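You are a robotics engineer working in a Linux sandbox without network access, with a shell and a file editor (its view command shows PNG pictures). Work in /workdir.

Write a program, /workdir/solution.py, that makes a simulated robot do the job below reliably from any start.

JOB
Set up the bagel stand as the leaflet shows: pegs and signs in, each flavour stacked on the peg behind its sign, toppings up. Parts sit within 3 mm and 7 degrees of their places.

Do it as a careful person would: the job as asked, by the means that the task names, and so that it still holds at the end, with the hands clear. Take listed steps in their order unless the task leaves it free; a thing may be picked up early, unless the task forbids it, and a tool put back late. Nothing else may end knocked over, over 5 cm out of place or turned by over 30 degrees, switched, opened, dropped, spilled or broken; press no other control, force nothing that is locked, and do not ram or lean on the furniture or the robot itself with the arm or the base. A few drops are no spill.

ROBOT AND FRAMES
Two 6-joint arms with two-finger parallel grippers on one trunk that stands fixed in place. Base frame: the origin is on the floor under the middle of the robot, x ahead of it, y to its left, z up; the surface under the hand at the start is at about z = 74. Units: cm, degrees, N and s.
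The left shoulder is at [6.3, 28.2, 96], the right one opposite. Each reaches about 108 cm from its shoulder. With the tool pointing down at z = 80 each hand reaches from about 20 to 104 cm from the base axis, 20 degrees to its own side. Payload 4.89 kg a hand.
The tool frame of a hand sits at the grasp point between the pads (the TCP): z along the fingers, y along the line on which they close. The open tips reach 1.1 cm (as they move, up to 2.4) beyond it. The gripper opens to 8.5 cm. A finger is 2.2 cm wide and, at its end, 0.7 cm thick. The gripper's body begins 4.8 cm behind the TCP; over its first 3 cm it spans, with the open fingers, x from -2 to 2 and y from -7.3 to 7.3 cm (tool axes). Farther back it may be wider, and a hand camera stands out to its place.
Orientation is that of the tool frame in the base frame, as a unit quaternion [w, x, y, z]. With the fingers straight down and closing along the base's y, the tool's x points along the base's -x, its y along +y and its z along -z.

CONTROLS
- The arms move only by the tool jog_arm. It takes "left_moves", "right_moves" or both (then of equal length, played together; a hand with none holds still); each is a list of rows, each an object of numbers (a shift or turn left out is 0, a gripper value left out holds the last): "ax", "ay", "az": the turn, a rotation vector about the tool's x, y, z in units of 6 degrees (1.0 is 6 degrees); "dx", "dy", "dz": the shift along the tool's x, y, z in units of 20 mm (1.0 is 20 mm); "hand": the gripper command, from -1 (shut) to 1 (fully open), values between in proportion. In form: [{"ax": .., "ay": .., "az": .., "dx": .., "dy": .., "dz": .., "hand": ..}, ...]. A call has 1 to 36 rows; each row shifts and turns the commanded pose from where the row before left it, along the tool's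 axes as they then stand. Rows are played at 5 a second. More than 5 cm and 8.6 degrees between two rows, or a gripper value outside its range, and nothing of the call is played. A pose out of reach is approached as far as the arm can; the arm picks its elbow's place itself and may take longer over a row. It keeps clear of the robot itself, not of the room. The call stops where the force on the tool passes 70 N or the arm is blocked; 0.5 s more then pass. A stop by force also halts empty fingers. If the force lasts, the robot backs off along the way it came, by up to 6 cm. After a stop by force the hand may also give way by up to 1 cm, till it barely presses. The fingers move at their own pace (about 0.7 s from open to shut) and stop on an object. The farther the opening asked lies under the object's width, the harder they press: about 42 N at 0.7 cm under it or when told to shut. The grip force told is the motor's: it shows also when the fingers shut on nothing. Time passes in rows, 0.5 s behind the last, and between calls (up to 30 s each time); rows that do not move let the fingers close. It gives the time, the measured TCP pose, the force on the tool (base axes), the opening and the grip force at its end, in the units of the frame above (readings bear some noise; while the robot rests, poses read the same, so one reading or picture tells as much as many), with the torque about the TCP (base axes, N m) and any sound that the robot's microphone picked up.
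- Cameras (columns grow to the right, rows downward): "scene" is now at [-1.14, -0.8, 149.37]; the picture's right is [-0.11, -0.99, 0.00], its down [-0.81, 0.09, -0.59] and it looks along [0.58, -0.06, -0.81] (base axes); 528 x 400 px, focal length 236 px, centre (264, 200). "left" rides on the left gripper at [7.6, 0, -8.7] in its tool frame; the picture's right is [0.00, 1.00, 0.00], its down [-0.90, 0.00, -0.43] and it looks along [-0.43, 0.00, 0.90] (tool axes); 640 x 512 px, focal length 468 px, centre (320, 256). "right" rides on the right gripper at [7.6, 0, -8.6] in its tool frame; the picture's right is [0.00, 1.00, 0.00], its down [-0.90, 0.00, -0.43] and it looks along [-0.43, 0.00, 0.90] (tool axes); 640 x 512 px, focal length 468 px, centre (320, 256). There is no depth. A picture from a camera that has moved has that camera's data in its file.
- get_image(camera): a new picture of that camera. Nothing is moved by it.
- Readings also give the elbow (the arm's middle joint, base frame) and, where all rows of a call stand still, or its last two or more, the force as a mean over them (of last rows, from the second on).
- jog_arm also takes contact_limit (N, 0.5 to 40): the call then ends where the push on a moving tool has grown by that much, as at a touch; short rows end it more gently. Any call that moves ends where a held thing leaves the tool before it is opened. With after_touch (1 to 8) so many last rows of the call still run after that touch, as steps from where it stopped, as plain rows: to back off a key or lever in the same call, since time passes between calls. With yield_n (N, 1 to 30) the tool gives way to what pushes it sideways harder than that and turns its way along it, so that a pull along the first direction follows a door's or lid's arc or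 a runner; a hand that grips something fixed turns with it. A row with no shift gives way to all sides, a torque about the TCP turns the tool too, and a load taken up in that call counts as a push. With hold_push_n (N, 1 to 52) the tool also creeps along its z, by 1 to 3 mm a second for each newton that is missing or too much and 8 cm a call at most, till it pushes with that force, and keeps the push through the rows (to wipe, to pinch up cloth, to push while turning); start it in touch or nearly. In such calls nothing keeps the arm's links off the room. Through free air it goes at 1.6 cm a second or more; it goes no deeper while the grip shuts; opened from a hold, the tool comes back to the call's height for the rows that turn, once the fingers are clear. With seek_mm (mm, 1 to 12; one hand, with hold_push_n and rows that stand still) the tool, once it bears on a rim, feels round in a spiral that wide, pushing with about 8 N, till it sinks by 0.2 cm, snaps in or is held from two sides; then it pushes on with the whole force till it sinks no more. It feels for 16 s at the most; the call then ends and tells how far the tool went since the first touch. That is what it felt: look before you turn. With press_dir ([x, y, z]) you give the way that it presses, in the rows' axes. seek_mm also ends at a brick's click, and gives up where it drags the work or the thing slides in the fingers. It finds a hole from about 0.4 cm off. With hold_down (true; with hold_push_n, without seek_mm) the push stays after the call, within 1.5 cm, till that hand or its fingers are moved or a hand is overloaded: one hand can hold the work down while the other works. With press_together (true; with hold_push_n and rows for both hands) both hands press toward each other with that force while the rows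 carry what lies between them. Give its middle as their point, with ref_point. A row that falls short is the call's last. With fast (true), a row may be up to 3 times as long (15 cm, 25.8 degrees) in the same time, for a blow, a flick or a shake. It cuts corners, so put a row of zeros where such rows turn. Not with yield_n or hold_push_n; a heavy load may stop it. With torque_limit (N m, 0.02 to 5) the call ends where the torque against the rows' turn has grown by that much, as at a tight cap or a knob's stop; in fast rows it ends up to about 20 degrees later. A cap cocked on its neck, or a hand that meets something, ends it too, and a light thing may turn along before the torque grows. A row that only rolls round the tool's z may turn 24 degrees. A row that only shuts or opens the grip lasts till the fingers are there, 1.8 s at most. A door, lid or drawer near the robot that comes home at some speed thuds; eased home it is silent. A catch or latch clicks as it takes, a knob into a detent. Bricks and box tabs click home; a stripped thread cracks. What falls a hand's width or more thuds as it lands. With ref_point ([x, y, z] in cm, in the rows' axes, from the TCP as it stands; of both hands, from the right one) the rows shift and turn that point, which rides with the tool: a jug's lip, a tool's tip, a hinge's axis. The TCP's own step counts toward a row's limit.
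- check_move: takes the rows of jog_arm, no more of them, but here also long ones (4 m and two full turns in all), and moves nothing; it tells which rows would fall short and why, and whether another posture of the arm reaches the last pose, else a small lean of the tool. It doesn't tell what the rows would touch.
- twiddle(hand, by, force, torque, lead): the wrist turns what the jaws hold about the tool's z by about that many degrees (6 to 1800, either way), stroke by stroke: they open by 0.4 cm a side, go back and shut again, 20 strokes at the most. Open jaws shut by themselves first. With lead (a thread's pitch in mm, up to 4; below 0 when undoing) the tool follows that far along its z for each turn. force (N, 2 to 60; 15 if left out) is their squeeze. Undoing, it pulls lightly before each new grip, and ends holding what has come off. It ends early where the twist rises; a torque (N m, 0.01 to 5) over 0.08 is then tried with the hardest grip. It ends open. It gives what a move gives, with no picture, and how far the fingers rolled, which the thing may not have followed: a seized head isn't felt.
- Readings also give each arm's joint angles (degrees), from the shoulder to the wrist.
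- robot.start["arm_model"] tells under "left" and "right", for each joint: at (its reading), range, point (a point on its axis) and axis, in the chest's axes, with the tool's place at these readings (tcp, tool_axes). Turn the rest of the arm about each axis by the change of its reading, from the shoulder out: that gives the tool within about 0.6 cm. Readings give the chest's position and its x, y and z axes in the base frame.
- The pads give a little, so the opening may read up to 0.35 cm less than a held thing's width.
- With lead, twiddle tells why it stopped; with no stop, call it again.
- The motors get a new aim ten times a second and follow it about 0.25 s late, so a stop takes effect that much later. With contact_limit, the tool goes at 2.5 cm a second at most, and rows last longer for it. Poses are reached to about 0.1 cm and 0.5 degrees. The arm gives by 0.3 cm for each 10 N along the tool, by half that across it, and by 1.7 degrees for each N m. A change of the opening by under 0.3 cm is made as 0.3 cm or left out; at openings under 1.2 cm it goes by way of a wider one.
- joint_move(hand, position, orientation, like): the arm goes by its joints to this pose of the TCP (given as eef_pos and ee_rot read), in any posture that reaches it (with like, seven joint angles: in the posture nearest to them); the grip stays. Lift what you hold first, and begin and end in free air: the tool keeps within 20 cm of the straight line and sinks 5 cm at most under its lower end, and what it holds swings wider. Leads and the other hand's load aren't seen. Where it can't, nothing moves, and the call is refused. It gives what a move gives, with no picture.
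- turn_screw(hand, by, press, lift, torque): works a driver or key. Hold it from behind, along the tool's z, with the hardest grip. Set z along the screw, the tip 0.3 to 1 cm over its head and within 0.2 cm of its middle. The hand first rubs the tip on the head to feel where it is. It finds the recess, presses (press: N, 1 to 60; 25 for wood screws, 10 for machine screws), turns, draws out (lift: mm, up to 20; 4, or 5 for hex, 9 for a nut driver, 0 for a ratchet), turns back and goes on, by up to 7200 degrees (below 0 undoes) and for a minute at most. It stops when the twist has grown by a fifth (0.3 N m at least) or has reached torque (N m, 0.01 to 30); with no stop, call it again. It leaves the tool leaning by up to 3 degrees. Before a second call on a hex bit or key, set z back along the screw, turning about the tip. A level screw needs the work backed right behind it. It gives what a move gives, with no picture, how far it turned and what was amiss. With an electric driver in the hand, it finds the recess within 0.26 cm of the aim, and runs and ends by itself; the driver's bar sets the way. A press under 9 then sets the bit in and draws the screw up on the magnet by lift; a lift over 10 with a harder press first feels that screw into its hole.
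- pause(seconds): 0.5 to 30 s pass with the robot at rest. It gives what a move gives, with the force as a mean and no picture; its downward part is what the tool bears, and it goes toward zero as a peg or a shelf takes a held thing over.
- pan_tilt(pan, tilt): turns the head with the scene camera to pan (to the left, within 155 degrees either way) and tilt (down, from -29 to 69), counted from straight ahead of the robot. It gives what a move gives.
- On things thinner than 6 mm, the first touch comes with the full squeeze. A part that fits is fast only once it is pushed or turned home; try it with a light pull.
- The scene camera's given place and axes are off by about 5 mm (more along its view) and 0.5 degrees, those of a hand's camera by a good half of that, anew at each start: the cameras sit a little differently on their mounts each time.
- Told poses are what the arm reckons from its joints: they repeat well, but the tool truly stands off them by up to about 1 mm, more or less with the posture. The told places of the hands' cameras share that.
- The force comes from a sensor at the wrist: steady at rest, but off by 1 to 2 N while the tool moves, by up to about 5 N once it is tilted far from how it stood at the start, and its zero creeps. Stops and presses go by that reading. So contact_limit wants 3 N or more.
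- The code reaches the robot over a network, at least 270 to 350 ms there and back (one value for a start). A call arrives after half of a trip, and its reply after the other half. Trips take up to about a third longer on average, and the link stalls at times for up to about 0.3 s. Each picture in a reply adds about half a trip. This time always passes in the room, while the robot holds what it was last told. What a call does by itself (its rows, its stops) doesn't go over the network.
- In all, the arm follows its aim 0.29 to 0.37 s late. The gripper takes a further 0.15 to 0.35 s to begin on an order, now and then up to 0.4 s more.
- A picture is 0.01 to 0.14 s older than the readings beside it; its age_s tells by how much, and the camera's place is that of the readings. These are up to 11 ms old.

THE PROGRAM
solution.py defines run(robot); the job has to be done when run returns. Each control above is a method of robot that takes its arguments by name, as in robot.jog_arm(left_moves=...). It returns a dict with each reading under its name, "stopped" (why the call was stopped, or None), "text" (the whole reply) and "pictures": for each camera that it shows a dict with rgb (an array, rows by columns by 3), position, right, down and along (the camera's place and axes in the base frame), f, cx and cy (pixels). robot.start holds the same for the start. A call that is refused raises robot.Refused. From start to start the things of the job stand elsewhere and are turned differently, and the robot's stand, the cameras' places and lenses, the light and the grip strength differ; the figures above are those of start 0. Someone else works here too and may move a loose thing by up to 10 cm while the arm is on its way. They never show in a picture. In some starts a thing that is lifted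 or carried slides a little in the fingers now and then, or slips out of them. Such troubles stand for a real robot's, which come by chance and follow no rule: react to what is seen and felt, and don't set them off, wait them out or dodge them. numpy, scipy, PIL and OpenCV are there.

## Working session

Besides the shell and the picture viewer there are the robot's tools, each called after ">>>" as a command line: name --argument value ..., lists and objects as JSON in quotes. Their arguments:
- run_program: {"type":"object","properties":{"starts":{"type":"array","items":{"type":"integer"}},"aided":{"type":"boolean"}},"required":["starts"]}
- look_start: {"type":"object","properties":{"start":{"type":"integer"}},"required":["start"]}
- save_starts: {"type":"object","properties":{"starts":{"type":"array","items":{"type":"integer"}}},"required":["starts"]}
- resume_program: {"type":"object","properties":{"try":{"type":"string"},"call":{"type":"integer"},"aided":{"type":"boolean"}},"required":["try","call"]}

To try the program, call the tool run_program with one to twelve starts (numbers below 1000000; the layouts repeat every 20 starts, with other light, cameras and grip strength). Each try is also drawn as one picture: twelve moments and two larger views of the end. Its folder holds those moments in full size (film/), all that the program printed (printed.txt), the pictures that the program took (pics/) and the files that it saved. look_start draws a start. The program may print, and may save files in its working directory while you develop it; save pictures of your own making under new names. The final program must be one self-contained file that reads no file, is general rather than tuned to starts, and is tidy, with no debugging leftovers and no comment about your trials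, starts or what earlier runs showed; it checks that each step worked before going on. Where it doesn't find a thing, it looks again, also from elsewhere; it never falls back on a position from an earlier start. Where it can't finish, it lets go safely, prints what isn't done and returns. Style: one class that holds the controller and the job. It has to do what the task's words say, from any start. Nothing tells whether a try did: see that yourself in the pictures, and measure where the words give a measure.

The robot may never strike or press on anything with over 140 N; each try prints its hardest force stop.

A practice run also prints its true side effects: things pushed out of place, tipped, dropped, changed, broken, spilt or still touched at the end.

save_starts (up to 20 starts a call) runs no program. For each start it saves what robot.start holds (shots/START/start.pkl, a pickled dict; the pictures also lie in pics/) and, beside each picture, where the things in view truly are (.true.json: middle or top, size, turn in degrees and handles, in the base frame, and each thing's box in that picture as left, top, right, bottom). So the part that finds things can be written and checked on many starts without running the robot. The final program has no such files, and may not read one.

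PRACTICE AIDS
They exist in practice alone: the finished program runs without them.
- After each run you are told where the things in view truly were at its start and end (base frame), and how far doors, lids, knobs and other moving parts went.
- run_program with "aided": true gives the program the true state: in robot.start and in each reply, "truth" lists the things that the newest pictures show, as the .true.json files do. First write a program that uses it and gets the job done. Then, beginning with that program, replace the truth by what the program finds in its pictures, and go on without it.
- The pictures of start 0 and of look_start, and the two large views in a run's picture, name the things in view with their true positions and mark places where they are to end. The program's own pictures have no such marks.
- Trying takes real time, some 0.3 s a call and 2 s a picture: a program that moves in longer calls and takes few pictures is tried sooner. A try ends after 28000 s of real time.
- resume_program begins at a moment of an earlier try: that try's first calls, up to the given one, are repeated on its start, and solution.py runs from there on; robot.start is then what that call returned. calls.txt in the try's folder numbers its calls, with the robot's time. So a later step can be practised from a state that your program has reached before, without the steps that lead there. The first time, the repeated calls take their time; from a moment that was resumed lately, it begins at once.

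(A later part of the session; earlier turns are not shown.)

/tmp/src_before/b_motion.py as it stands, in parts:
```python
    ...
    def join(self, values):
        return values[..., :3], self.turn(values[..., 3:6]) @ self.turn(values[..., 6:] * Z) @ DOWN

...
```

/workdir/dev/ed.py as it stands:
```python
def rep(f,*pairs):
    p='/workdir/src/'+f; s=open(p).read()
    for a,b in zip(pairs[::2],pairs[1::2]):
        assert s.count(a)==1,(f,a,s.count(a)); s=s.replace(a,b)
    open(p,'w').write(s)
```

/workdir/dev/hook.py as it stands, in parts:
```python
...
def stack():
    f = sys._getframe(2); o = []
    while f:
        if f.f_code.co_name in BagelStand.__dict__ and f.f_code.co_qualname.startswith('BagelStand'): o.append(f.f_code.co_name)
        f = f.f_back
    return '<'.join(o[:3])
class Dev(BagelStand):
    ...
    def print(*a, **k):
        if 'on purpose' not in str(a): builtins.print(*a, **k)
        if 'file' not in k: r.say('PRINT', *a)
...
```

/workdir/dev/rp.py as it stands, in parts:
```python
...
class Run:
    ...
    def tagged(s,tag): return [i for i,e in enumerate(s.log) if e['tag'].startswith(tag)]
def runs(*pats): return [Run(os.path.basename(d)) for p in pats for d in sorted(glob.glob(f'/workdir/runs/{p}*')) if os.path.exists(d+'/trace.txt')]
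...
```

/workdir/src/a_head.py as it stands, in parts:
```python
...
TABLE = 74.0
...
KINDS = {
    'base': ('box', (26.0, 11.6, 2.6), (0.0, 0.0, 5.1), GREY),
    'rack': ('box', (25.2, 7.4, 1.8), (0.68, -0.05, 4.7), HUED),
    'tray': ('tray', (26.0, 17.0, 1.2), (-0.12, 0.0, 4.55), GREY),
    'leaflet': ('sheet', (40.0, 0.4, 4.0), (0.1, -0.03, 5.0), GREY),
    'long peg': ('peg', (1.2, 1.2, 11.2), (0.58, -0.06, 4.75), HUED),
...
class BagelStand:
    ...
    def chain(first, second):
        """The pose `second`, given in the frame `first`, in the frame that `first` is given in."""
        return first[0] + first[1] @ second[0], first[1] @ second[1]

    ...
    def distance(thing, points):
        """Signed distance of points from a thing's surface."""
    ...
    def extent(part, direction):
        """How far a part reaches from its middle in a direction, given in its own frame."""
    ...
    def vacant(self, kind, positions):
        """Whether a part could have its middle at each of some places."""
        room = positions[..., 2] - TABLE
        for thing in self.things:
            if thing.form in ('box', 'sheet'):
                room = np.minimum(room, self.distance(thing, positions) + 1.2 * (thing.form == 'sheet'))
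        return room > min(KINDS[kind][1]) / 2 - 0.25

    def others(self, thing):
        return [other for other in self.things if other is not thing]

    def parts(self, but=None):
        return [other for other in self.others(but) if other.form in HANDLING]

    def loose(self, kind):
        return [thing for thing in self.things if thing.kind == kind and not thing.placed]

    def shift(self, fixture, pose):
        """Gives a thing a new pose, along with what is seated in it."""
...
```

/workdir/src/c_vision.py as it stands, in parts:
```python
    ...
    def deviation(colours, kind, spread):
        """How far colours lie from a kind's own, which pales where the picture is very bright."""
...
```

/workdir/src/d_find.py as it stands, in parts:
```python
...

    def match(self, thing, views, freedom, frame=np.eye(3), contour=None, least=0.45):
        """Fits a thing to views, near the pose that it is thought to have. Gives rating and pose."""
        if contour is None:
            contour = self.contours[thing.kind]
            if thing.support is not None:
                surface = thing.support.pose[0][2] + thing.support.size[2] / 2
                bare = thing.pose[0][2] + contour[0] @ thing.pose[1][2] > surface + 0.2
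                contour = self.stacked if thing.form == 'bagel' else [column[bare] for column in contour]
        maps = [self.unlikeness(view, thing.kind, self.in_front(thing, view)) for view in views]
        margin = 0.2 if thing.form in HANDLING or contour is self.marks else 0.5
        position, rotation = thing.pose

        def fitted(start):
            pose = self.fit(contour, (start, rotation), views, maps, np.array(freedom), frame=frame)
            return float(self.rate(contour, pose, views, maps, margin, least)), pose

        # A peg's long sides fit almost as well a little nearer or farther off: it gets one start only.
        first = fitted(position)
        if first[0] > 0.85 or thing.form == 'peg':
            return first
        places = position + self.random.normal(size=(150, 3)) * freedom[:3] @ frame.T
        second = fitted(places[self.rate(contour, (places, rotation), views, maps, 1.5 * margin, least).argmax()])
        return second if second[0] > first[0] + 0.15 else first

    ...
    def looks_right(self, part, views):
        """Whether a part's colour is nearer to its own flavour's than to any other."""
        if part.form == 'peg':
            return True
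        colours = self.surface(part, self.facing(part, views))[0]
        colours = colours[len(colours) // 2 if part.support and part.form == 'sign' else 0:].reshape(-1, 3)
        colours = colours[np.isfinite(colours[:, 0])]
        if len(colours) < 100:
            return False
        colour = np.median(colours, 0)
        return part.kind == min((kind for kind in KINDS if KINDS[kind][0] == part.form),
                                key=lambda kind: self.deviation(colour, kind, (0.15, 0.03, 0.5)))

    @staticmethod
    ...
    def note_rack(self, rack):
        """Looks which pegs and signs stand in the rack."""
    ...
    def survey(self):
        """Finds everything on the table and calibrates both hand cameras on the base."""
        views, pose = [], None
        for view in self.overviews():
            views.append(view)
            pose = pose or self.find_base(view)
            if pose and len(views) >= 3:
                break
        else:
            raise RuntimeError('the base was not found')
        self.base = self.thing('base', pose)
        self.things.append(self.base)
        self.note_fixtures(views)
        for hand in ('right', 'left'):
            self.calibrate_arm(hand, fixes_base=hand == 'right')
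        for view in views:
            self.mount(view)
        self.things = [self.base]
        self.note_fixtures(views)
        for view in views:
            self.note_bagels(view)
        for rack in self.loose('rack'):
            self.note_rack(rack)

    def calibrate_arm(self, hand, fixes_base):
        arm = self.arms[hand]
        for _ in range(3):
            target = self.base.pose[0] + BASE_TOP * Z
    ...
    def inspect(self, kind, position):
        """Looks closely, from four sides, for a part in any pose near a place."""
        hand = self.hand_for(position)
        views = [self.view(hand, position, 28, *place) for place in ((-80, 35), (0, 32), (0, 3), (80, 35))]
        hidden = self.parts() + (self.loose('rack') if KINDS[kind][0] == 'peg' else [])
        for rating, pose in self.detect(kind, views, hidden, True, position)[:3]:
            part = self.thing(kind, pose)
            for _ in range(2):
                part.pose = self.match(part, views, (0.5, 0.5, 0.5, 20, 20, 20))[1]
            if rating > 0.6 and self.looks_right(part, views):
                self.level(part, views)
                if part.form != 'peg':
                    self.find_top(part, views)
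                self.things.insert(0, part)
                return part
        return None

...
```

View /workdir/view/s.png

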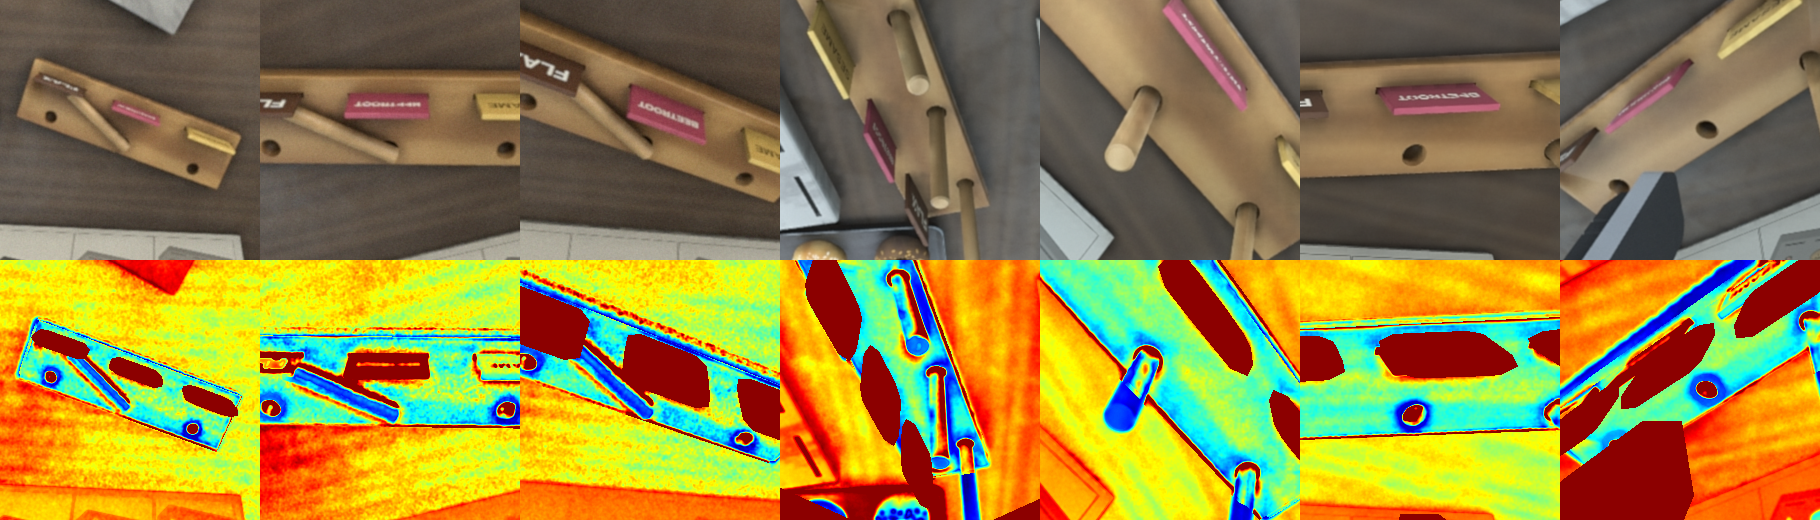

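```bash
cd /workdir/dev; python3 - <<'P'
from ed import rep
rep('a_head.py','''        room = positions[..., 2] - TABLE
        for thing in self.things:
            if thing.form in ('box', 'sheet'):
                room = np.minimum(room, self.distance(thing, positions) + 1.2 * (thing.form == 'sheet'))
        return room > min(KINDS[kind][1]) / 2 - 0.25
''','''        room = positions[..., 2] - TABLE
        for thing in self.things:
            if thing.form == 'box':
                room = np.minimum(room, self.distance(thing, positions))
            elif thing.form == 'sheet':
                room = np.minimum(room, self.distance(thing, positions + 5 * Z) + 1.5)
        return room > min(KINDS[kind][1]) / 2 - 0.25

    def rests(self, part):
        """Whether a part in its pose touches something that could bear it."""
        points, _, _, tube, _ = self.contours[part.kind]
        points = part.pose[0] + points @ part.pose[1].T
        height = part.pose[0][2] - self.extent(part, part.pose[1][2]) - TABLE
        gaps = [(self.distance(thing, points) - tube).min() for thing in self.others(part)]
        return height > -0.45 and min(height, *gaps) < 0.45
''')
rep('d_find.py',
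'''            contour = self.contours[thing.kind]
            if thing.support is not None:
                surface = thing.support.pose[0][2] + thing.support.size[2] / 2
                bare = thing.pose[0][2] + contour[0] @ thing.pose[1][2] > surface + 0.2
                contour = self.stacked if thing.form == 'bagel' else [column[bare] for column in contour]
''','''            contour = self.bare(thing)
''',
'''    def match(self, thing, views,''','''    def bare(self, thing):
        """A thing's contour without what is sunk in a hole or covered by a stack."""
        contour = self.contours[thing.kind]
        if thing.form == 'bagel' and thing.support:
            return self.stacked
        if thing.form in ('peg', 'sign') and thing.pose[1][2, 2] ** 2 > 0.8:
            points = thing.pose[0] + contour[0] @ thing.pose[1].T
            free = np.all([self.distance(box, points) > 0.2 for box in self.things if box.form == 'box'], 0)
            return [column[free] for column in contour] if free.any() else contour
        return contour

    def match(self, thing, views,''',
'''        """Whether a part's colour is nearer to its own flavour's than to any other."""
        if part.form == 'peg':
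            return True
''','''        """Whether a part is more like its own kind than like any other, in length or in colour."""
        rivals = [kind for kind in KINDS if KINDS[kind][0] == part.form]
        if part.form == 'peg':
            pegs = [self.thing(kind, self.chain(part.pose, (shift * Z, np.eye(3))))
                    for kind in rivals if kind != part.kind for shift in (-1, 1)]
            ratings = [self.match(peg, views, (0.1, 0.1, 0.1, 1, 1, 1))[0] * self.rests(peg) for peg in [part] + pegs]
            return ratings[0] > max(ratings) - 0.03
''',
'''        colour = np.median(colours, 0)
        return part.kind == min((kind for kind in KINDS if KINDS[kind][0] == part.form),
                                key=lambda kind: self.deviation(colour, kind, (0.15, 0.03, 0.5)))
''','''        colour = np.median(colours, 0)
        return part.kind == min(rivals, key=lambda kind: self.deviation(colour, kind, (0.15, 0.03, 0.5)))
''',
'''        hidden = self.parts() + (self.loose('rack') if KINDS[kind][0] == 'peg' else [])
''','''        for rack in self.loose('rack'):
            rating, pose = self.match(rack, views, (1, 1, 0, 0, 0, 3))
            if rating > 0.7:
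                self.shift(rack, pose)
        hidden = self.parts() + (self.loose('rack') if KINDS[kind][0] == 'peg' else [])
''',
'''            if rating > 0.6 and self.looks_right(part, views):
''','''            if rating > 0.6 and self.rests(part) and self.looks_right(part, views):
''')
P
python3 u17.py '' 024 026 027 2>&1 | grep -v "Warn\|print"; cat > u18.py <<'P'
# replay of note_rack
from rp import *
for R in runs(*sys.argv[1:]):
    I=R.tagged('view<note_rack')
    for a,b in zip(I[::2],I[1::2]):
        V=[R.V(a),R.V(b)]; S=R.S; it=iter(V); S.view=lambda *a:next(it); m=S.match; rs={}
        def mm(t,views,f,*a,**k):
            r=m(t,views,f,*a,**k)
            if f[0]==.4: rs[id(t)]=r[0]; keep.append(t)
            return r
        keep=[]; S.match=mm; rack=S.loose('rack')[0]; S.note_rack(rack); del S.match,S.view
        T=[t for v in V for t in v.truth or []]; o=[]
        for t in S.things:
            if t.support is rack:
                c=[u for u in T if u['name'].endswith(t.kind)]; u=min(c,key=lambda u:np.linalg.norm(t.pose[0]-u['centre'])) if c else None
                e=np.linalg.norm(t.pose[0]-u['centre']) if u else 9
                o.append(f"{t.kind[:2]}{t.form[0]} {rs[id(t)]:.2f}"+(f" ERR {e:.1f} tilt {u and u['tilt']}" if e>.3 else ''))
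        print(R.name,a,len(o),' '.join(o))
P
python3 u18.py 016 017 018 024 027
```

```text
024_start17 53 sesame bagel 0.99 err [-0.03 -0.04  0.  ] 0 nan 
024_start17 104 flax sign 0.99 err [ 0.05 -0.09  0.  ] 90 90 
024_start17 111 flax sign 1.00 err [ 0.08 -0.04  0.  ] 90 90 
024_start18 23 short peg 0.97 err [ 0.05 -0.1   0.  ] 90 90 
024_start18 42 sesame bagel 0.97 err [ 0.04 -0.06 -0.  ] 0 0 
026_start18 30 short peg 0.95 err [ 0.05 -0.1   0.  ] 90 90 
026_start18 35 short peg 0.97 err [ 0.03 -0.16  0.  ] 90 90 
026_start18 43 short peg 1.00 err [-0.02 -0.04  0.  ] 90 90 
026_start18 50 short peg 1.00 err [-0.01  0.03  0.  ] 90 90 
026_start18 65 short peg 1.00 err [ 0. -0. -0.] 90 90 
027_start11 21 short peg 1.00 err [ 0.06 -0.01  0.  ] 90 90 
027_start11 37 long peg 1.00 err [ 0.08 -0.05  0.  ] 90 90 
027_start11 54 short peg 0.57 NONE; true at [65.5, -11.0, 79.2] 12 None [ 60.06 -14.72  76.51]
027_start11 62 flax sign 1.00 err [ 0.07 -0.03  0.  ] 90 90 
027_start11 69 flax sign 0.98 err [ 0.06 -0.01  0.  ] 90 90 
027_start11 83 sesame sign 1.00 err [0.03 0.02 0.  ] 90 90 
027_start11 90 sesame sign 0.98 err [ 0.   -0.04 -0.  ] 90 90 
027_start11 96 sesame sign - NONE; true at [35.0, 12.0, 74.2] 90 None 
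027_start11 102 sesame sign - NONE; true at [35.0, 12.0, 74.2] 90 None 
027_start11 106 sesame sign - NONE; true at [35.0, 12.0, 74.2] 90 None 
027_start11 114 sesame sign 1.00 err [ 0.07 -0.01  0.  ] 90 90 
027_start11 131 beetroot sign 0.79 err [0.02 0.   0.  ] 0 0 
027_start2 21 short peg 0.95 err [-0.12  0.05 -0.  ] 90 90 
027_start2 31 short peg 0.98 err [-0.13  0.08 -0.  ] 90 90 
027_start2 41 short peg 1.00 err [-0.09  0.1  -0.  ] 90 90 
027_start2 55 long peg 0.95 err [-0.06  0.11  0.  ] 0 nan 
027_start2 69 short peg 0.99 err [-0.05  0.09  0.  ] 0 nan 
027_start2 85 flax sign 0.95 err [-0.07  0.04  0.  ] 90 90 
027_start2 99 sesame sign 1.00 err [-0.12  0.12 -0.  ] 0 0 
027_start2 113 beetroot sign 1.00 err [-0.08  0.04 -0.04] 66 65 
027_start2 118 beetroot sign 1.00 err [-0.06  0.06  0.  ] 90 90 
027_start2 125 beetroot sign 1.00 err [-0.02  0.09  0.  ] 90 90 
027_start3 19 short peg 0.93 err [0.01 0.04 0.  ] 90 90 
027_start3 33 long peg 1.00 err [-0.07  0.09 -0.  ] 0 0 
027_start3 50 short peg 0.29 NONE; true at [75.1, -11.7, 76.4] 90 None [103.   -11.06  75.6 ]
027_start3 58 flax sign 0.88 err [ 0.05  0.08 -0.  ] 0 0 
027_start3 72 sesame sign 1.00 err [-0.07  0.05  0.  ] 0 0 
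027_start3 88 beetroot sign 0.95 err [0.04 0.1  0.  ] 90 90 
027_start3 100 beetroot sign 0.98 err [ 0.02  0.07 -0.  ] 90 90 
027_start6 19 short peg 0.69 err [0.18 0.15 1.21] 12 10 
027_start6 33 long peg 0.67 err [ 0.02  0.13 -0.08] 15 15 
027_start6 38 long peg 0.76 err [-0.03  0.08 -0.04] 15 15 
027_start6 43 short peg 0.67 err [ 0.11  0.01 -0.04] 12 12 
027_start6 48 short peg 0.81 NONE; true at [67.7, 5.7, 79.2] 12 None [ 72.51 -13.38  81.17]
027_start6 56 short peg 0.91 err [-8.53  1.08 -1.98] 12 90 
027_start6 111 sesame sign 1.00 err [-0.01  0.08  0.02] 10 11 
016_start1 13 6 ses 1.00 bes 1.00 fls 0.99 shp 0.86 shp 0.84 lop 0.95
016_start1 104 3 ses 1.00 bes 1.00 fls 0.90
016_start10 13 6 ses 0.99 bes 1.00 fls 1.00 shp 0.84 shp 0.83 lop 0.94
016_start10 111 2 ses 1.00 bes 1.00
016_start13 13 6 ses 1.00 bes 1.00 fls 1.00 shp 0.87 shp 0.83 lop 0.93
016_start7 13 6 ses 1.00 bes 1.00 fls 0.99 shp 0.85 shp 0.84 lop 0.96
017_start1 13 6 ses 1.00 bes 1.00 fls 0.97 shp 0.84 shp 0.85 lop 0.95
017_start7 13 6 ses 1.00 bes 1.00 fls 0.99 shp 0.85 shp 0.84 lop 0.96
017_start7 43 4 ses 1.00 bes 1.00 fls 0.99 shp 0.84
018_start14 13 6 ses 1.00 bes 1.00 fls 1.00 shp 0.84 shp 0.84 lop 0.93
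018_start15 13 6 ses 1.00 bes 1.00 fls 0.99 shp 0.84 shp 0.83 lop 0.93
018_start16 13 6 ses 1.00 bes 1.00 fls 1.00 shp 0.86 shp 0.85 lop 0.87
018_start7 13 6 ses 1.00 bes 1.00 fls 0.98 shp 0.85 shp 0.84 lop 0.97
024_start14 13 6 ses 1.00 bes 1.00 fls 0.99 shp 0.84 shp 0.84 lop 0.93
024_start17 13 6 ses 1.00 bes 1.00 fls 1.00 shp 0.83 shp 0.83 lop 0.94
024_start18 13 6 ses 1.00 bes 1.00 fls 0.99 shp 0.83 shp 0.83 lop 0.95
024_start18 19 5 ses 1.00 bes 1.00 fls 0.97 shp 0.82 lop 0.95
024_start19 13 6 ses 1.00 bes 1.00 fls 0.98 shp 0.88 shp 0.87 lop 0.97
027_start11 13 6 ses 0.99 bes 1.00 fls 1.00 shp 0.84 shp 0.86 lop 0.92
027_start11 51 3 ses 1.00 bes 1.00 fls 1.00
027_start2 13 6 ses 1.00 bes 1.00 fls 0.98 shp 0.83 shp 0.83 lop 0.94
027_start3 13 6 ses 1.00 bes 1.00 fls 0.91 shp 0.83 shp 0.88 lop 0.97
027_start3 47 3 ses 1.00 bes 1.00 fls 0.96
027_start6 13 6 ses 1.00 bes 1.00 fls 1.00 shp 0.84 shp 0.84 lop 0.94
027_start6 72 4 ses 1.00 bes 1.00 fls 0.47 ERR 2.0 tilt 90 shp 0.84 ERR 0.4 tilt 12
027_start6 81 4 ses 1.00 bes 1.00 fls 0.48 ERR 2.1 tilt 90 shp 0.86 ERR 0.4 tilt 12
027_start6 97 4 ses 1.00 bes 1.00 fls 0.45 ERR 1.9 tilt 90 shp 0.82 ERR 0.5 tilt 12
027_start6 108 3 bes 1.00 fls 0.48 ERR 2.0 tilt 90 shp 0.85 ERR 0.5 tilt 12
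027_start6 125 3 bes 1.00 fls 0.46 ERR 1.9 tilt 90 shp 0.85 ERR 0.5 tilt 12
027_start6 143 2 fls 0.48 ERR 2.0 tilt 90 shp 0.84 ERR 0.5 tilt 12
027_start6 149 2 fls 0.47 ERR 1.9 tilt 90 shp 0.84 ERR 0.4 tilt 12
027_start6 163 2 fls 0.46 ERR 1.9 tilt 90 shp 0.86 ERR 0.5 tilt 12
```

```bash
cd /workdir; wc -l src/*; cat build.sh; cat src/a_head.py
```

```text
  182 src/a_head.py
  205 src/b_motion.py
  286 src/c_vision.py
  312 src/d_find.py
  171 src/e_plan.py
  311 src/f_job.py
 1467 total
#!/bin/bash
# build.sh [dev [python line]]
cd /workdir
cat src/[a-f]_*.py > solution.py
if [ "$1" = dev ]; then python3 - "$2" <<'P'
import sys
open('/workdir/solution.py','a').write(open('/workdir/dev/hook.py').read().replace('#FAULTS#',sys.argv[1]))
P
fi
python3 -c "import ast;ast.parse(open('/workdir/solution.py').read())"
"""Sets up the bagel stand: pegs first, then the three stacks, then the signs.

Lengths are in cm and angles in degrees. A pose is a pair (position, rotation matrix).
"""
import itertools
from types import SimpleNamespace as Record

import cv2
import numpy as np
from scipy.ndimage import gaussian_filter1d
from scipy.spatial.transform import Rotation

X, Y, Z = np.eye(3)
DOWN = np.diag([-1.0, 1.0, -1.0])
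SIDES = {'left': 1, 'right': -1}
TABLE = 74.0

# Form, size, colour and spread of the colour of every kind of thing. A colour is (warmth, pinkness,
# lightness): OPPONENT applied to the logarithms of red, green and blue, with the marble as white.
OPPONENT = np.array([[1, 0, -1], [1 / 2, -1, 1 / 2], [1 / 3, 1 / 3, 1 / 3]], np.float32)
GREY, HUED, GLOSSY = (0.1, 0.045, 0.25), (0.1, 0.045, 0.45), (0.15, 0.028, 0.45)
KINDS = {
    'base': ('box', (26.0, 11.6, 2.6), (0.0, 0.0, 5.1), GREY),
    'rack': ('box', (25.2, 7.4, 1.8), (0.68, -0.05, 4.7), HUED),
    'tray': ('tray', (26.0, 17.0, 1.2), (-0.12, 0.0, 4.55), GREY),
    'leaflet': ('sheet', (40.0, 0.4, 4.0), (0.1, -0.03, 5.0), GREY),
    'long peg': ('peg', (1.2, 1.2, 11.2), (0.58, -0.06, 4.75), HUED),
    'short peg': ('peg', (1.2, 1.2, 9.2), (0.58, -0.06, 4.75), HUED),
    'flax bagel': ('bagel', (5.6, 5.6, 2.0), (0.52, -0.005, 4.5), HUED),
    'sesame bagel': ('bagel', (5.6, 5.6, 2.0), (0.67, -0.1, 5.05), HUED),
    'beetroot bagel': ('bagel', (5.6, 5.6, 2.0), (0.5, 0.25, 4.85), HUED),
    'flax sign': ('sign', (5.6, 0.4, 4.6), (0.5, 0.05, 4.2), GLOSSY),
    'sesame sign': ('sign', (5.6, 0.4, 4.6), (0.72, -0.17, 4.9), HUED),
    'beetroot sign': ('sign', (5.6, 0.4, 4.6), (0.54, 0.41, 4.55), HUED),
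}

# The base's frame has its origin in the middle of the slab and its slots toward -y.
PITCH, SOCKET_Y, SLOT_Y, BASE_TOP, HOLE_DEPTH = 8.8, 2.0, -4.4, 1.3, 1.6
RACK_PITCH, RACK_PEG_Y, RACK_SIGN_Y, RACK_FLOOR = 9.0, 2.1, -2.3, -0.3
TRAY_RIM, TRAY_FLOOR = 0.45, -0.2

# How each form of part is taken: extra opening of the fingers, how far the gripped point lies
# from their tips, the gap they keep to the surface, and the stand-off of the last look.
HANDLING = {
    'peg': Record(spare=1.8, depth=2.6, gap=0.1, standoff=5.3),
    'bagel': Record(spare=1.0, depth=0.75, gap=0.25, standoff=2.8),
    'sign': Record(spare=1.1, depth=1.3, gap=0.0, standoff=3.3),
}

# The leaflet: from left to right, each peg with its flavour and the number of bagels.
COLUMNS = (('short peg', 'flax', 3), ('long peg', 'sesame', 4), ('short peg', 'beetroot', 3))


class BagelStand:
    """Controls the robot and does the job."""

    def __init__(self, robot):
        self.robot = robot
        self.reply = robot.start
        self.random = np.random.default_rng(0)
        self.contours = {kind: self.contour(*KINDS[kind][:2]) for kind in KINDS}
        self.marks, self.stacked = self.contour('marks', None), self.contour('stacked', None)
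        self.arms = {hand: Record(offset=np.zeros(3), camera_shift=np.zeros(3), camera_turn=np.eye(3),
                                  white=np.zeros(3), parked=False, load=None) for hand in SIDES}
        for hand, arm in self.arms.items():
            arm.aim = self.pose(hand)
        self.things = []
        self.picks = []
        self.base = None

    # ------------------------------------------------------------------ geometry

    @staticmethod
    def turn(vector):
        """Rotation matrix of a rotation vector in degrees."""
        return Rotation.from_rotvec(vector, degrees=True).as_matrix()

    @staticmethod
    def angles(matrix):
        """Rotation vector, in degrees, of a rotation matrix."""
        return Rotation.from_matrix(matrix).as_rotvec(degrees=True)

    @staticmethod
    def chain(first, second):
        """The pose `second`, given in the frame `first`, in the frame that `first` is given in."""
        return first[0] + first[1] @ second[0], first[1] @ second[1]

    @staticmethod
    def invert(pose):
        return -pose[1].T @ pose[0], pose[1].T

    @staticmethod
    def thing(kind, pose):
        form, size = KINDS[kind][:2]
        return Record(kind=kind, form=form, size=np.array(size), pose=pose, support=None, placed=False, home=None)

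    def tool(self, yaw, pitch=0.0):
        """Orientation of a hand that points down, turned by yaw and then pitched."""
        return self.turn(yaw * Z) @ self.turn(pitch * Y) @ DOWN

    def pose(self, hand):
        w, x, y, z = self.reply[hand + '_ee_rot']
        position = np.array(self.reply[hand + '_eef_pos']) + self.arms[hand].offset
        return position, Rotation.from_quat([x, y, z, w]).as_matrix()

    @staticmethod
    def tip(opening):
        """How far the finger tips reach beyond the TCP."""
        return np.interp(opening, [0.0, 4.0, 5.3, 6.6, 8.5], [2.4, 2.2, 2.0, 1.7, 1.1])

    @staticmethod
    def bearing(hand, position):
        """Direction from an arm's shoulder to a place; the wrist's range is centred on it."""
        return np.degrees(np.arctan2(position[1] - 28.2 * SIDES[hand], position[0] - 6.3))

    @staticmethod
    def distance(thing, points):
        """Signed distance of points from a thing's surface."""
        local = (points - thing.pose[0]) @ thing.pose[1]
        outside = np.abs(local) - thing.size / 2
        rounding = thing.size[2] / 2 if thing.form == 'bagel' else 0.0
        if thing.form in ('peg', 'bagel'):
            radial = np.hypot(local[..., 0], local[..., 1]) - thing.size[0] / 2
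            outside = np.stack([radial, outside[..., 2]], -1) + rounding
        gap = np.linalg.norm(np.maximum(outside, 0), axis=-1) + np.minimum(outside.max(-1), 0) - rounding
        if thing.form == 'tray':
            gap = np.maximum(gap, np.minimum(-outside[..., :2].max(-1) - TRAY_RIM, local[..., 2] - TRAY_FLOOR))
        return gap

    @staticmethod
    def extent(part, direction):
        """How far a part reaches from its middle in a direction, given in its own frame."""
        shares, half = np.abs(direction), part.size / 2
        if part.form == 'bagel':
            return (half[0] - half[2]) * np.hypot(*shares[:2]) + half[2]
        if part.form == 'peg':
            return half[0] * np.hypot(*shares[:2]) + half[2] * shares[2]
        return shares @ half

    def floor(self, position):
        """Height of the table, tray, rack or base under a place."""
        for thing in self.things:
            if thing.form in ('box', 'tray'):
                if np.all(np.abs((position - thing.pose[0]) @ thing.pose[1])[:2] < thing.size[:2] / 2):
                    return thing.pose[0][2] + (TRAY_FLOOR if thing.form == 'tray' else thing.size[2] / 2)
        return TABLE

    def vacant(self, kind, positions):
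        """Whether a part could have its middle at each of some places."""
        room = positions[..., 2] - TABLE
        for thing in self.things:
            if thing.form == 'box':
                room = np.minimum(room, self.distance(thing, positions))
            elif thing.form == 'sheet':
                room = np.minimum(room, self.distance(thing, positions + 5 * Z) + 1.5)
        return room > min(KINDS[kind][1]) / 2 - 0.25

    def rests(self, part):
        """Whether a part in its pose touches something that could bear it."""
        points, _, _, tube, _ = self.contours[part.kind]
        points = part.pose[0] + points @ part.pose[1].T
        height = part.pose[0][2] - self.extent(part, part.pose[1][2]) - TABLE
        gaps = [(self.distance(thing, points) - tube).min() for thing in self.others(part)]
        return height > -0.45 and min(height, *gaps) < 0.45

    def others(self, thing):
        return [other for other in self.things if other is not thing]

    def parts(self, but=None):
        return [other for other in self.others(but) if other.form in HANDLING]

    def loose(self, kind):
        return [thing for thing in self.things if thing.kind == kind and not thing.placed]

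    def shift(self, fixture, pose):
        """Gives a thing a new pose, along with what is seated in it."""
        change = self.chain(pose, self.invert(fixture.pose))
        fixture.pose = pose
        for thing in self.things:
            if thing.support is fixture:
                thing.pose = self.chain(change, thing.pose)
```

```bash
cd /workdir; cat src/b_motion.py
```

```text
    # ------------------------------------------------------------------ moving

    def split(self, hand, pose):
        """A tool pose as position, lean and yaw: numbers that can be interpolated."""
        position, rotation = pose
        axis = np.cross(-Z, rotation[:, 2])
        lean = axis / (np.linalg.norm(axis) + 1e-9) * np.degrees(np.arctan2(np.linalg.norm(axis), -rotation[2, 2]))
        middle = self.bearing(hand, position)
        yaw = self.angles(self.turn(-middle * Z) @ self.turn(-lean) @ rotation @ DOWN)[2]
        return np.r_[position, lean, middle + yaw]

    def join(self, values):
        return values[..., :3], self.turn(values[..., 3:6]) @ self.turn(values[..., 6:] * Z) @ DOWN

    @staticmethod
    def between(first, last, step, angle):
        """Split poses in even steps from after the first to the last."""
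        change = last - first
        count = int(np.ceil(max(np.linalg.norm(change[:3]) / step, np.linalg.norm(change[3:]) / angle, 1)))
        return first + np.linspace(1 / count, 1, count)[:, None] * change

    def rows(self, hand, way, step, angle, rests):
        """Rows that lead from the hand's aim through the poses of `way`."""
        rows, now = [], self.arms[hand].aim
        for pose in way:
            first, last = self.split(hand, now), self.split(hand, pose)
            if rows and np.abs(last - first).max() < 0.02:
                continue
            rows += [{'dx': 0.0} for _ in range(rests if rows else 0)]
            for following in zip(*self.join(self.between(first, last, step, angle))):
                shift, turn = self.chain(self.invert(now), following)
                rows.append(dict(zip(('dx', 'dy', 'dz', 'ax', 'ay', 'az'),
                                     np.r_[shift / 2, self.angles(turn) / 6].tolist())))
                now = following
        return rows

    def jog(self, hand, rows, **options):
        arm = self.arms[hand]
        self.reply = self.robot.jog_arm(**{hand + '_moves': rows}, **options)
        if arm.load:
            arm.load.pose = self.chain(self.pose(hand), arm.load.hold)
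        if self.reply['stopped']:
            arm.aim = self.pose(hand)
        return self.reply['stopped']

    def move(self, hand, *way, step=4.0, opening=None, **options):
        """Moves through the given poses; tells why it was stopped, if it was."""
        rows = self.rows(hand, way, step, 7.5, 2)
        if opening is not None:
            rows[0]['hand'] = opening / 4.25 - 1
        self.arms[hand].parked = False
        for first in range(0, len(rows), 36):
            if self.jog(hand, rows[first:first + 36], **options):
                return self.reply['stopped']
        # Rows count from the commanded pose, which is not told: keep an estimate of it.
        share = 1.0 if np.any(np.greater(self.miss(hand, way[-1]), (0.25, 1.2))) else 0.45
        self.arms[hand].aim = self.join(share * self.split(hand, self.pose(hand))
                                        + (1 - share) * self.split(hand, way[-1]))
        return None

    def miss(self, hand, pose):
        """By what length and angle the hand is off a pose."""
        shift, turn = self.chain(self.invert(self.pose(hand)), pose)
        return np.linalg.norm(shift), np.linalg.norm(self.angles(turn))

    def settle(self, hand, pose, step=2.0):
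        """Brings the hand to a pose in free air, closely."""
        for _ in range(3):
            shift, turn = self.miss(hand, pose)
            if shift < 0.1 and turn < 0.7:
                return
            self.move(hand, pose, step=step)
        if np.any(np.greater(self.miss(hand, pose), (0.4, 2.0))):
            raise RuntimeError('the %s hand did not get to its place' % hand)

    def grip(self, hand, opening):
        rows = [{'hand': opening / 4.25 - 1} for _ in range(5)]
        if self.jog(hand, rows):
            self.jog(hand, rows)

    def squeeze(self, hand):
        """The force with which the fingers press; a light one is the mean of three readings."""
        forces = [self.reply[hand + '_finger_force']]
        while len(forces) < 3 and forces[0] < 1.6:
            self.reply = self.robot.pause(seconds=0.5)
            forces.append(self.reply[hand + '_finger_force'])
        return np.mean(forces)

    def holding(self, hand):
        """Whether a hand has its load. A bagel is held so lightly that it may take a look to tell."""
        load = self.arms[hand].load
        if self.reply[hand + '_finger_force'] > 0.35 or self.squeeze(hand) > 0.25:
            return self.reply[hand + '_grip_width'] > 0.5
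        return load.form == 'bagel' and self.match(load, [self.look(hand)], (0.25, 0.25, 0.25, 0, 0, 0))[0] > 0.6

    @staticmethod
    def backed(pose, length):
        """A tool pose drawn back along the fingers."""
        return pose[0] - length * pose[1][:, 2], pose[1]

    @staticmethod
    def raised(pose, height):
        return pose[0] + height * Z, pose[1]

    def body(self, opening, load=None):
        """Balls (x, y, z, radius) in the tool frame that fill the hand and what it carries."""
        tip, half = self.tip(opening), opening / 2
        balls = [(0, 0, -6.8, 2), (0, 0, -11, 4), (0, 0, -16, 4.5), (0, 0, -23, 6.5), (5, 0, -10.5, 2.3)]
        for side in (-1, 1):
            balls += [(x, side * (half + y), tip, 0) for x in (-1.1, 0, 1.1) for y in (0, 0.7)]
            balls += [(x, side * (half + radius), tip - back, radius) for x in (-0.6, 0.6)
                      for back, radius in ((0.7, 0.45), (1.5, 0.6), (2.5, 0.75), (3.6, 0.85))]
            balls += [(0, side * (half + 1), tip - 5.2, 1.8), (0, side * (2.8 + 0.3 * opening), -6.4, 2),
                      (0, side * 2.2, -6.8, 2), (7.6, side * 1.8, -9.4, 2.4)]
        if load is None:
            return np.array(balls)
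        points, _, _, tube, _ = self.contours[load.kind]
        return np.vstack([balls, np.c_[load.hold[0] + points @ load.hold[1].T, tube]])

    def overhang(self, rotation, opening):
        """How far the hand reaches below its TCP when it is turned so."""
        balls = self.body(opening)
        return (balls[:, 3] - balls[:, :3] @ rotation[2]).max()

    @staticmethod
    def wrist(hand, poses):
        """For tool poses: where the forearm meets the wrist, how far the arm is stretched and how
        far the last joint is rolled."""
        positions, rotations = poses
        pivot = np.array([6.0, 42.0 * SIDES[hand], 96.0])
        hub = positions - 24.2 * rotations[..., 2] - pivot
        aside = np.arcsin(np.minimum(13.4 / np.hypot(hub[:, 0], hub[:, 1]), 1))
        heading = np.arctan2(hub[:, 1], hub[:, 0]) + SIDES[hand] * aside
        across = np.c_[-np.sin(heading), np.cos(heading), 0 * heading]
        link = np.cross(rotations[..., 2], across)
        link /= np.linalg.norm(link, axis=1, keepdims=True)
        joint = hub - 10 * link
        stretch = np.sqrt(np.maximum((joint ** 2).sum(1) - 13.4 ** 2, 0))
        roll = np.degrees(np.arccos(np.clip(-(link * rotations[..., 0]).sum(1), -1, 1)))
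        return pivot + joint, stretch, roll

    def clearance(self, hand, poses, balls, things):
        """Least gap between the hand and the table or the things, for each of the tool poses."""
        centres = poses[0][:, None] + balls[:, :3] @ poses[1].swapaxes(1, 2)
        centres = np.concatenate([centres, self.wrist(hand, poses)[0][:, None]], 1)
        gap = centres[..., 2] - TABLE
        for thing in things:
            gap = np.minimum(gap, self.distance(thing, centres))
        return (gap - np.r_[balls[:, 3], 7.5]).min(1)

    def route(self, hand, goal, balls, corners):
        """A way to a pose over the given corners, each leg as low as it is clear."""
        first, last = self.split(hand, self.arms[hand].aim), self.split(hand, goal)
        places = np.array([first[:2], *corners, last[:2]])
        lengths = np.cumsum(np.r_[0, np.linalg.norm(np.diff(places, axis=0), axis=1) + 1e-3])
        stops = first + (lengths / lengths[-1])[:, None] * (last - first)
        stops[:, :2], stops[1:-1, 2] = places, min(first[2], last[2])
        way = []
        for ends in zip(stops, stops[1:]):
            ends = np.array(ends)
            for height in np.arange(ends[:, 2].min(), 125):
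                ends[:, 2] = np.maximum(ends[:, 2], height)
                leg = np.vstack([ends[:1], self.between(*ends, 1.2, 6.0)])
                if self.clearance(hand, self.join(leg), balls, self.things).min() > 1.2:
                    break
            way += [self.join(end) for end in ends]
        return way + [goal]

    def travel(self, hand, goal, opening=None, corners=()):
        """Takes the hand, with what it carries, over everything to a pose."""
        arm = self.arms[hand]
        widest = max(self.reply[hand + '_grip_width'], opening or 0)
        for _ in range(3):
            way = self.route(hand, goal, self.body(widest, arm.load), corners)
            stopped = self.move(hand, *way, opening=opening)
            if arm.load and not self.holding(hand):
                raise RuntimeError('the %s slipped out' % arm.load.kind)
            if not stopped:
                return
            corners = ()
            self.move(hand, self.raised(self.pose(hand), 2))
        raise RuntimeError('the %s arm was stopped: %s' % (hand, stopped))

    def reachable(self, hand, way):
        try:
            reply = self.robot.check_move(**{hand + '_moves': self.rows(hand, way, 30.0, 40.0, 0)})
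        except self.robot.Refused:
            return False
        return 'fall short' not in reply['text']

    def park(self, hand):
        if not self.arms[hand].parked:
            self.travel(hand, (np.array([42.0, 50.0 * SIDES[hand], 106.0]), DOWN), opening=8.5)
            self.arms[hand].parked = True

    def use(self, hand):
        """Gets the other arm out of this one's way."""
        self.park('right' if hand == 'left' else 'left')

    def hand_for(self, position):
        """The hand that is best placed to look at a spot; near the middle, the one at work."""
        bias = sum(SIDES[hand] for hand, arm in self.arms.items() if not arm.parked)
        margin = 12 if position[0] < 65 else 2
        return 'left' if position[1] + margin * bias > 0 else 'right'
```

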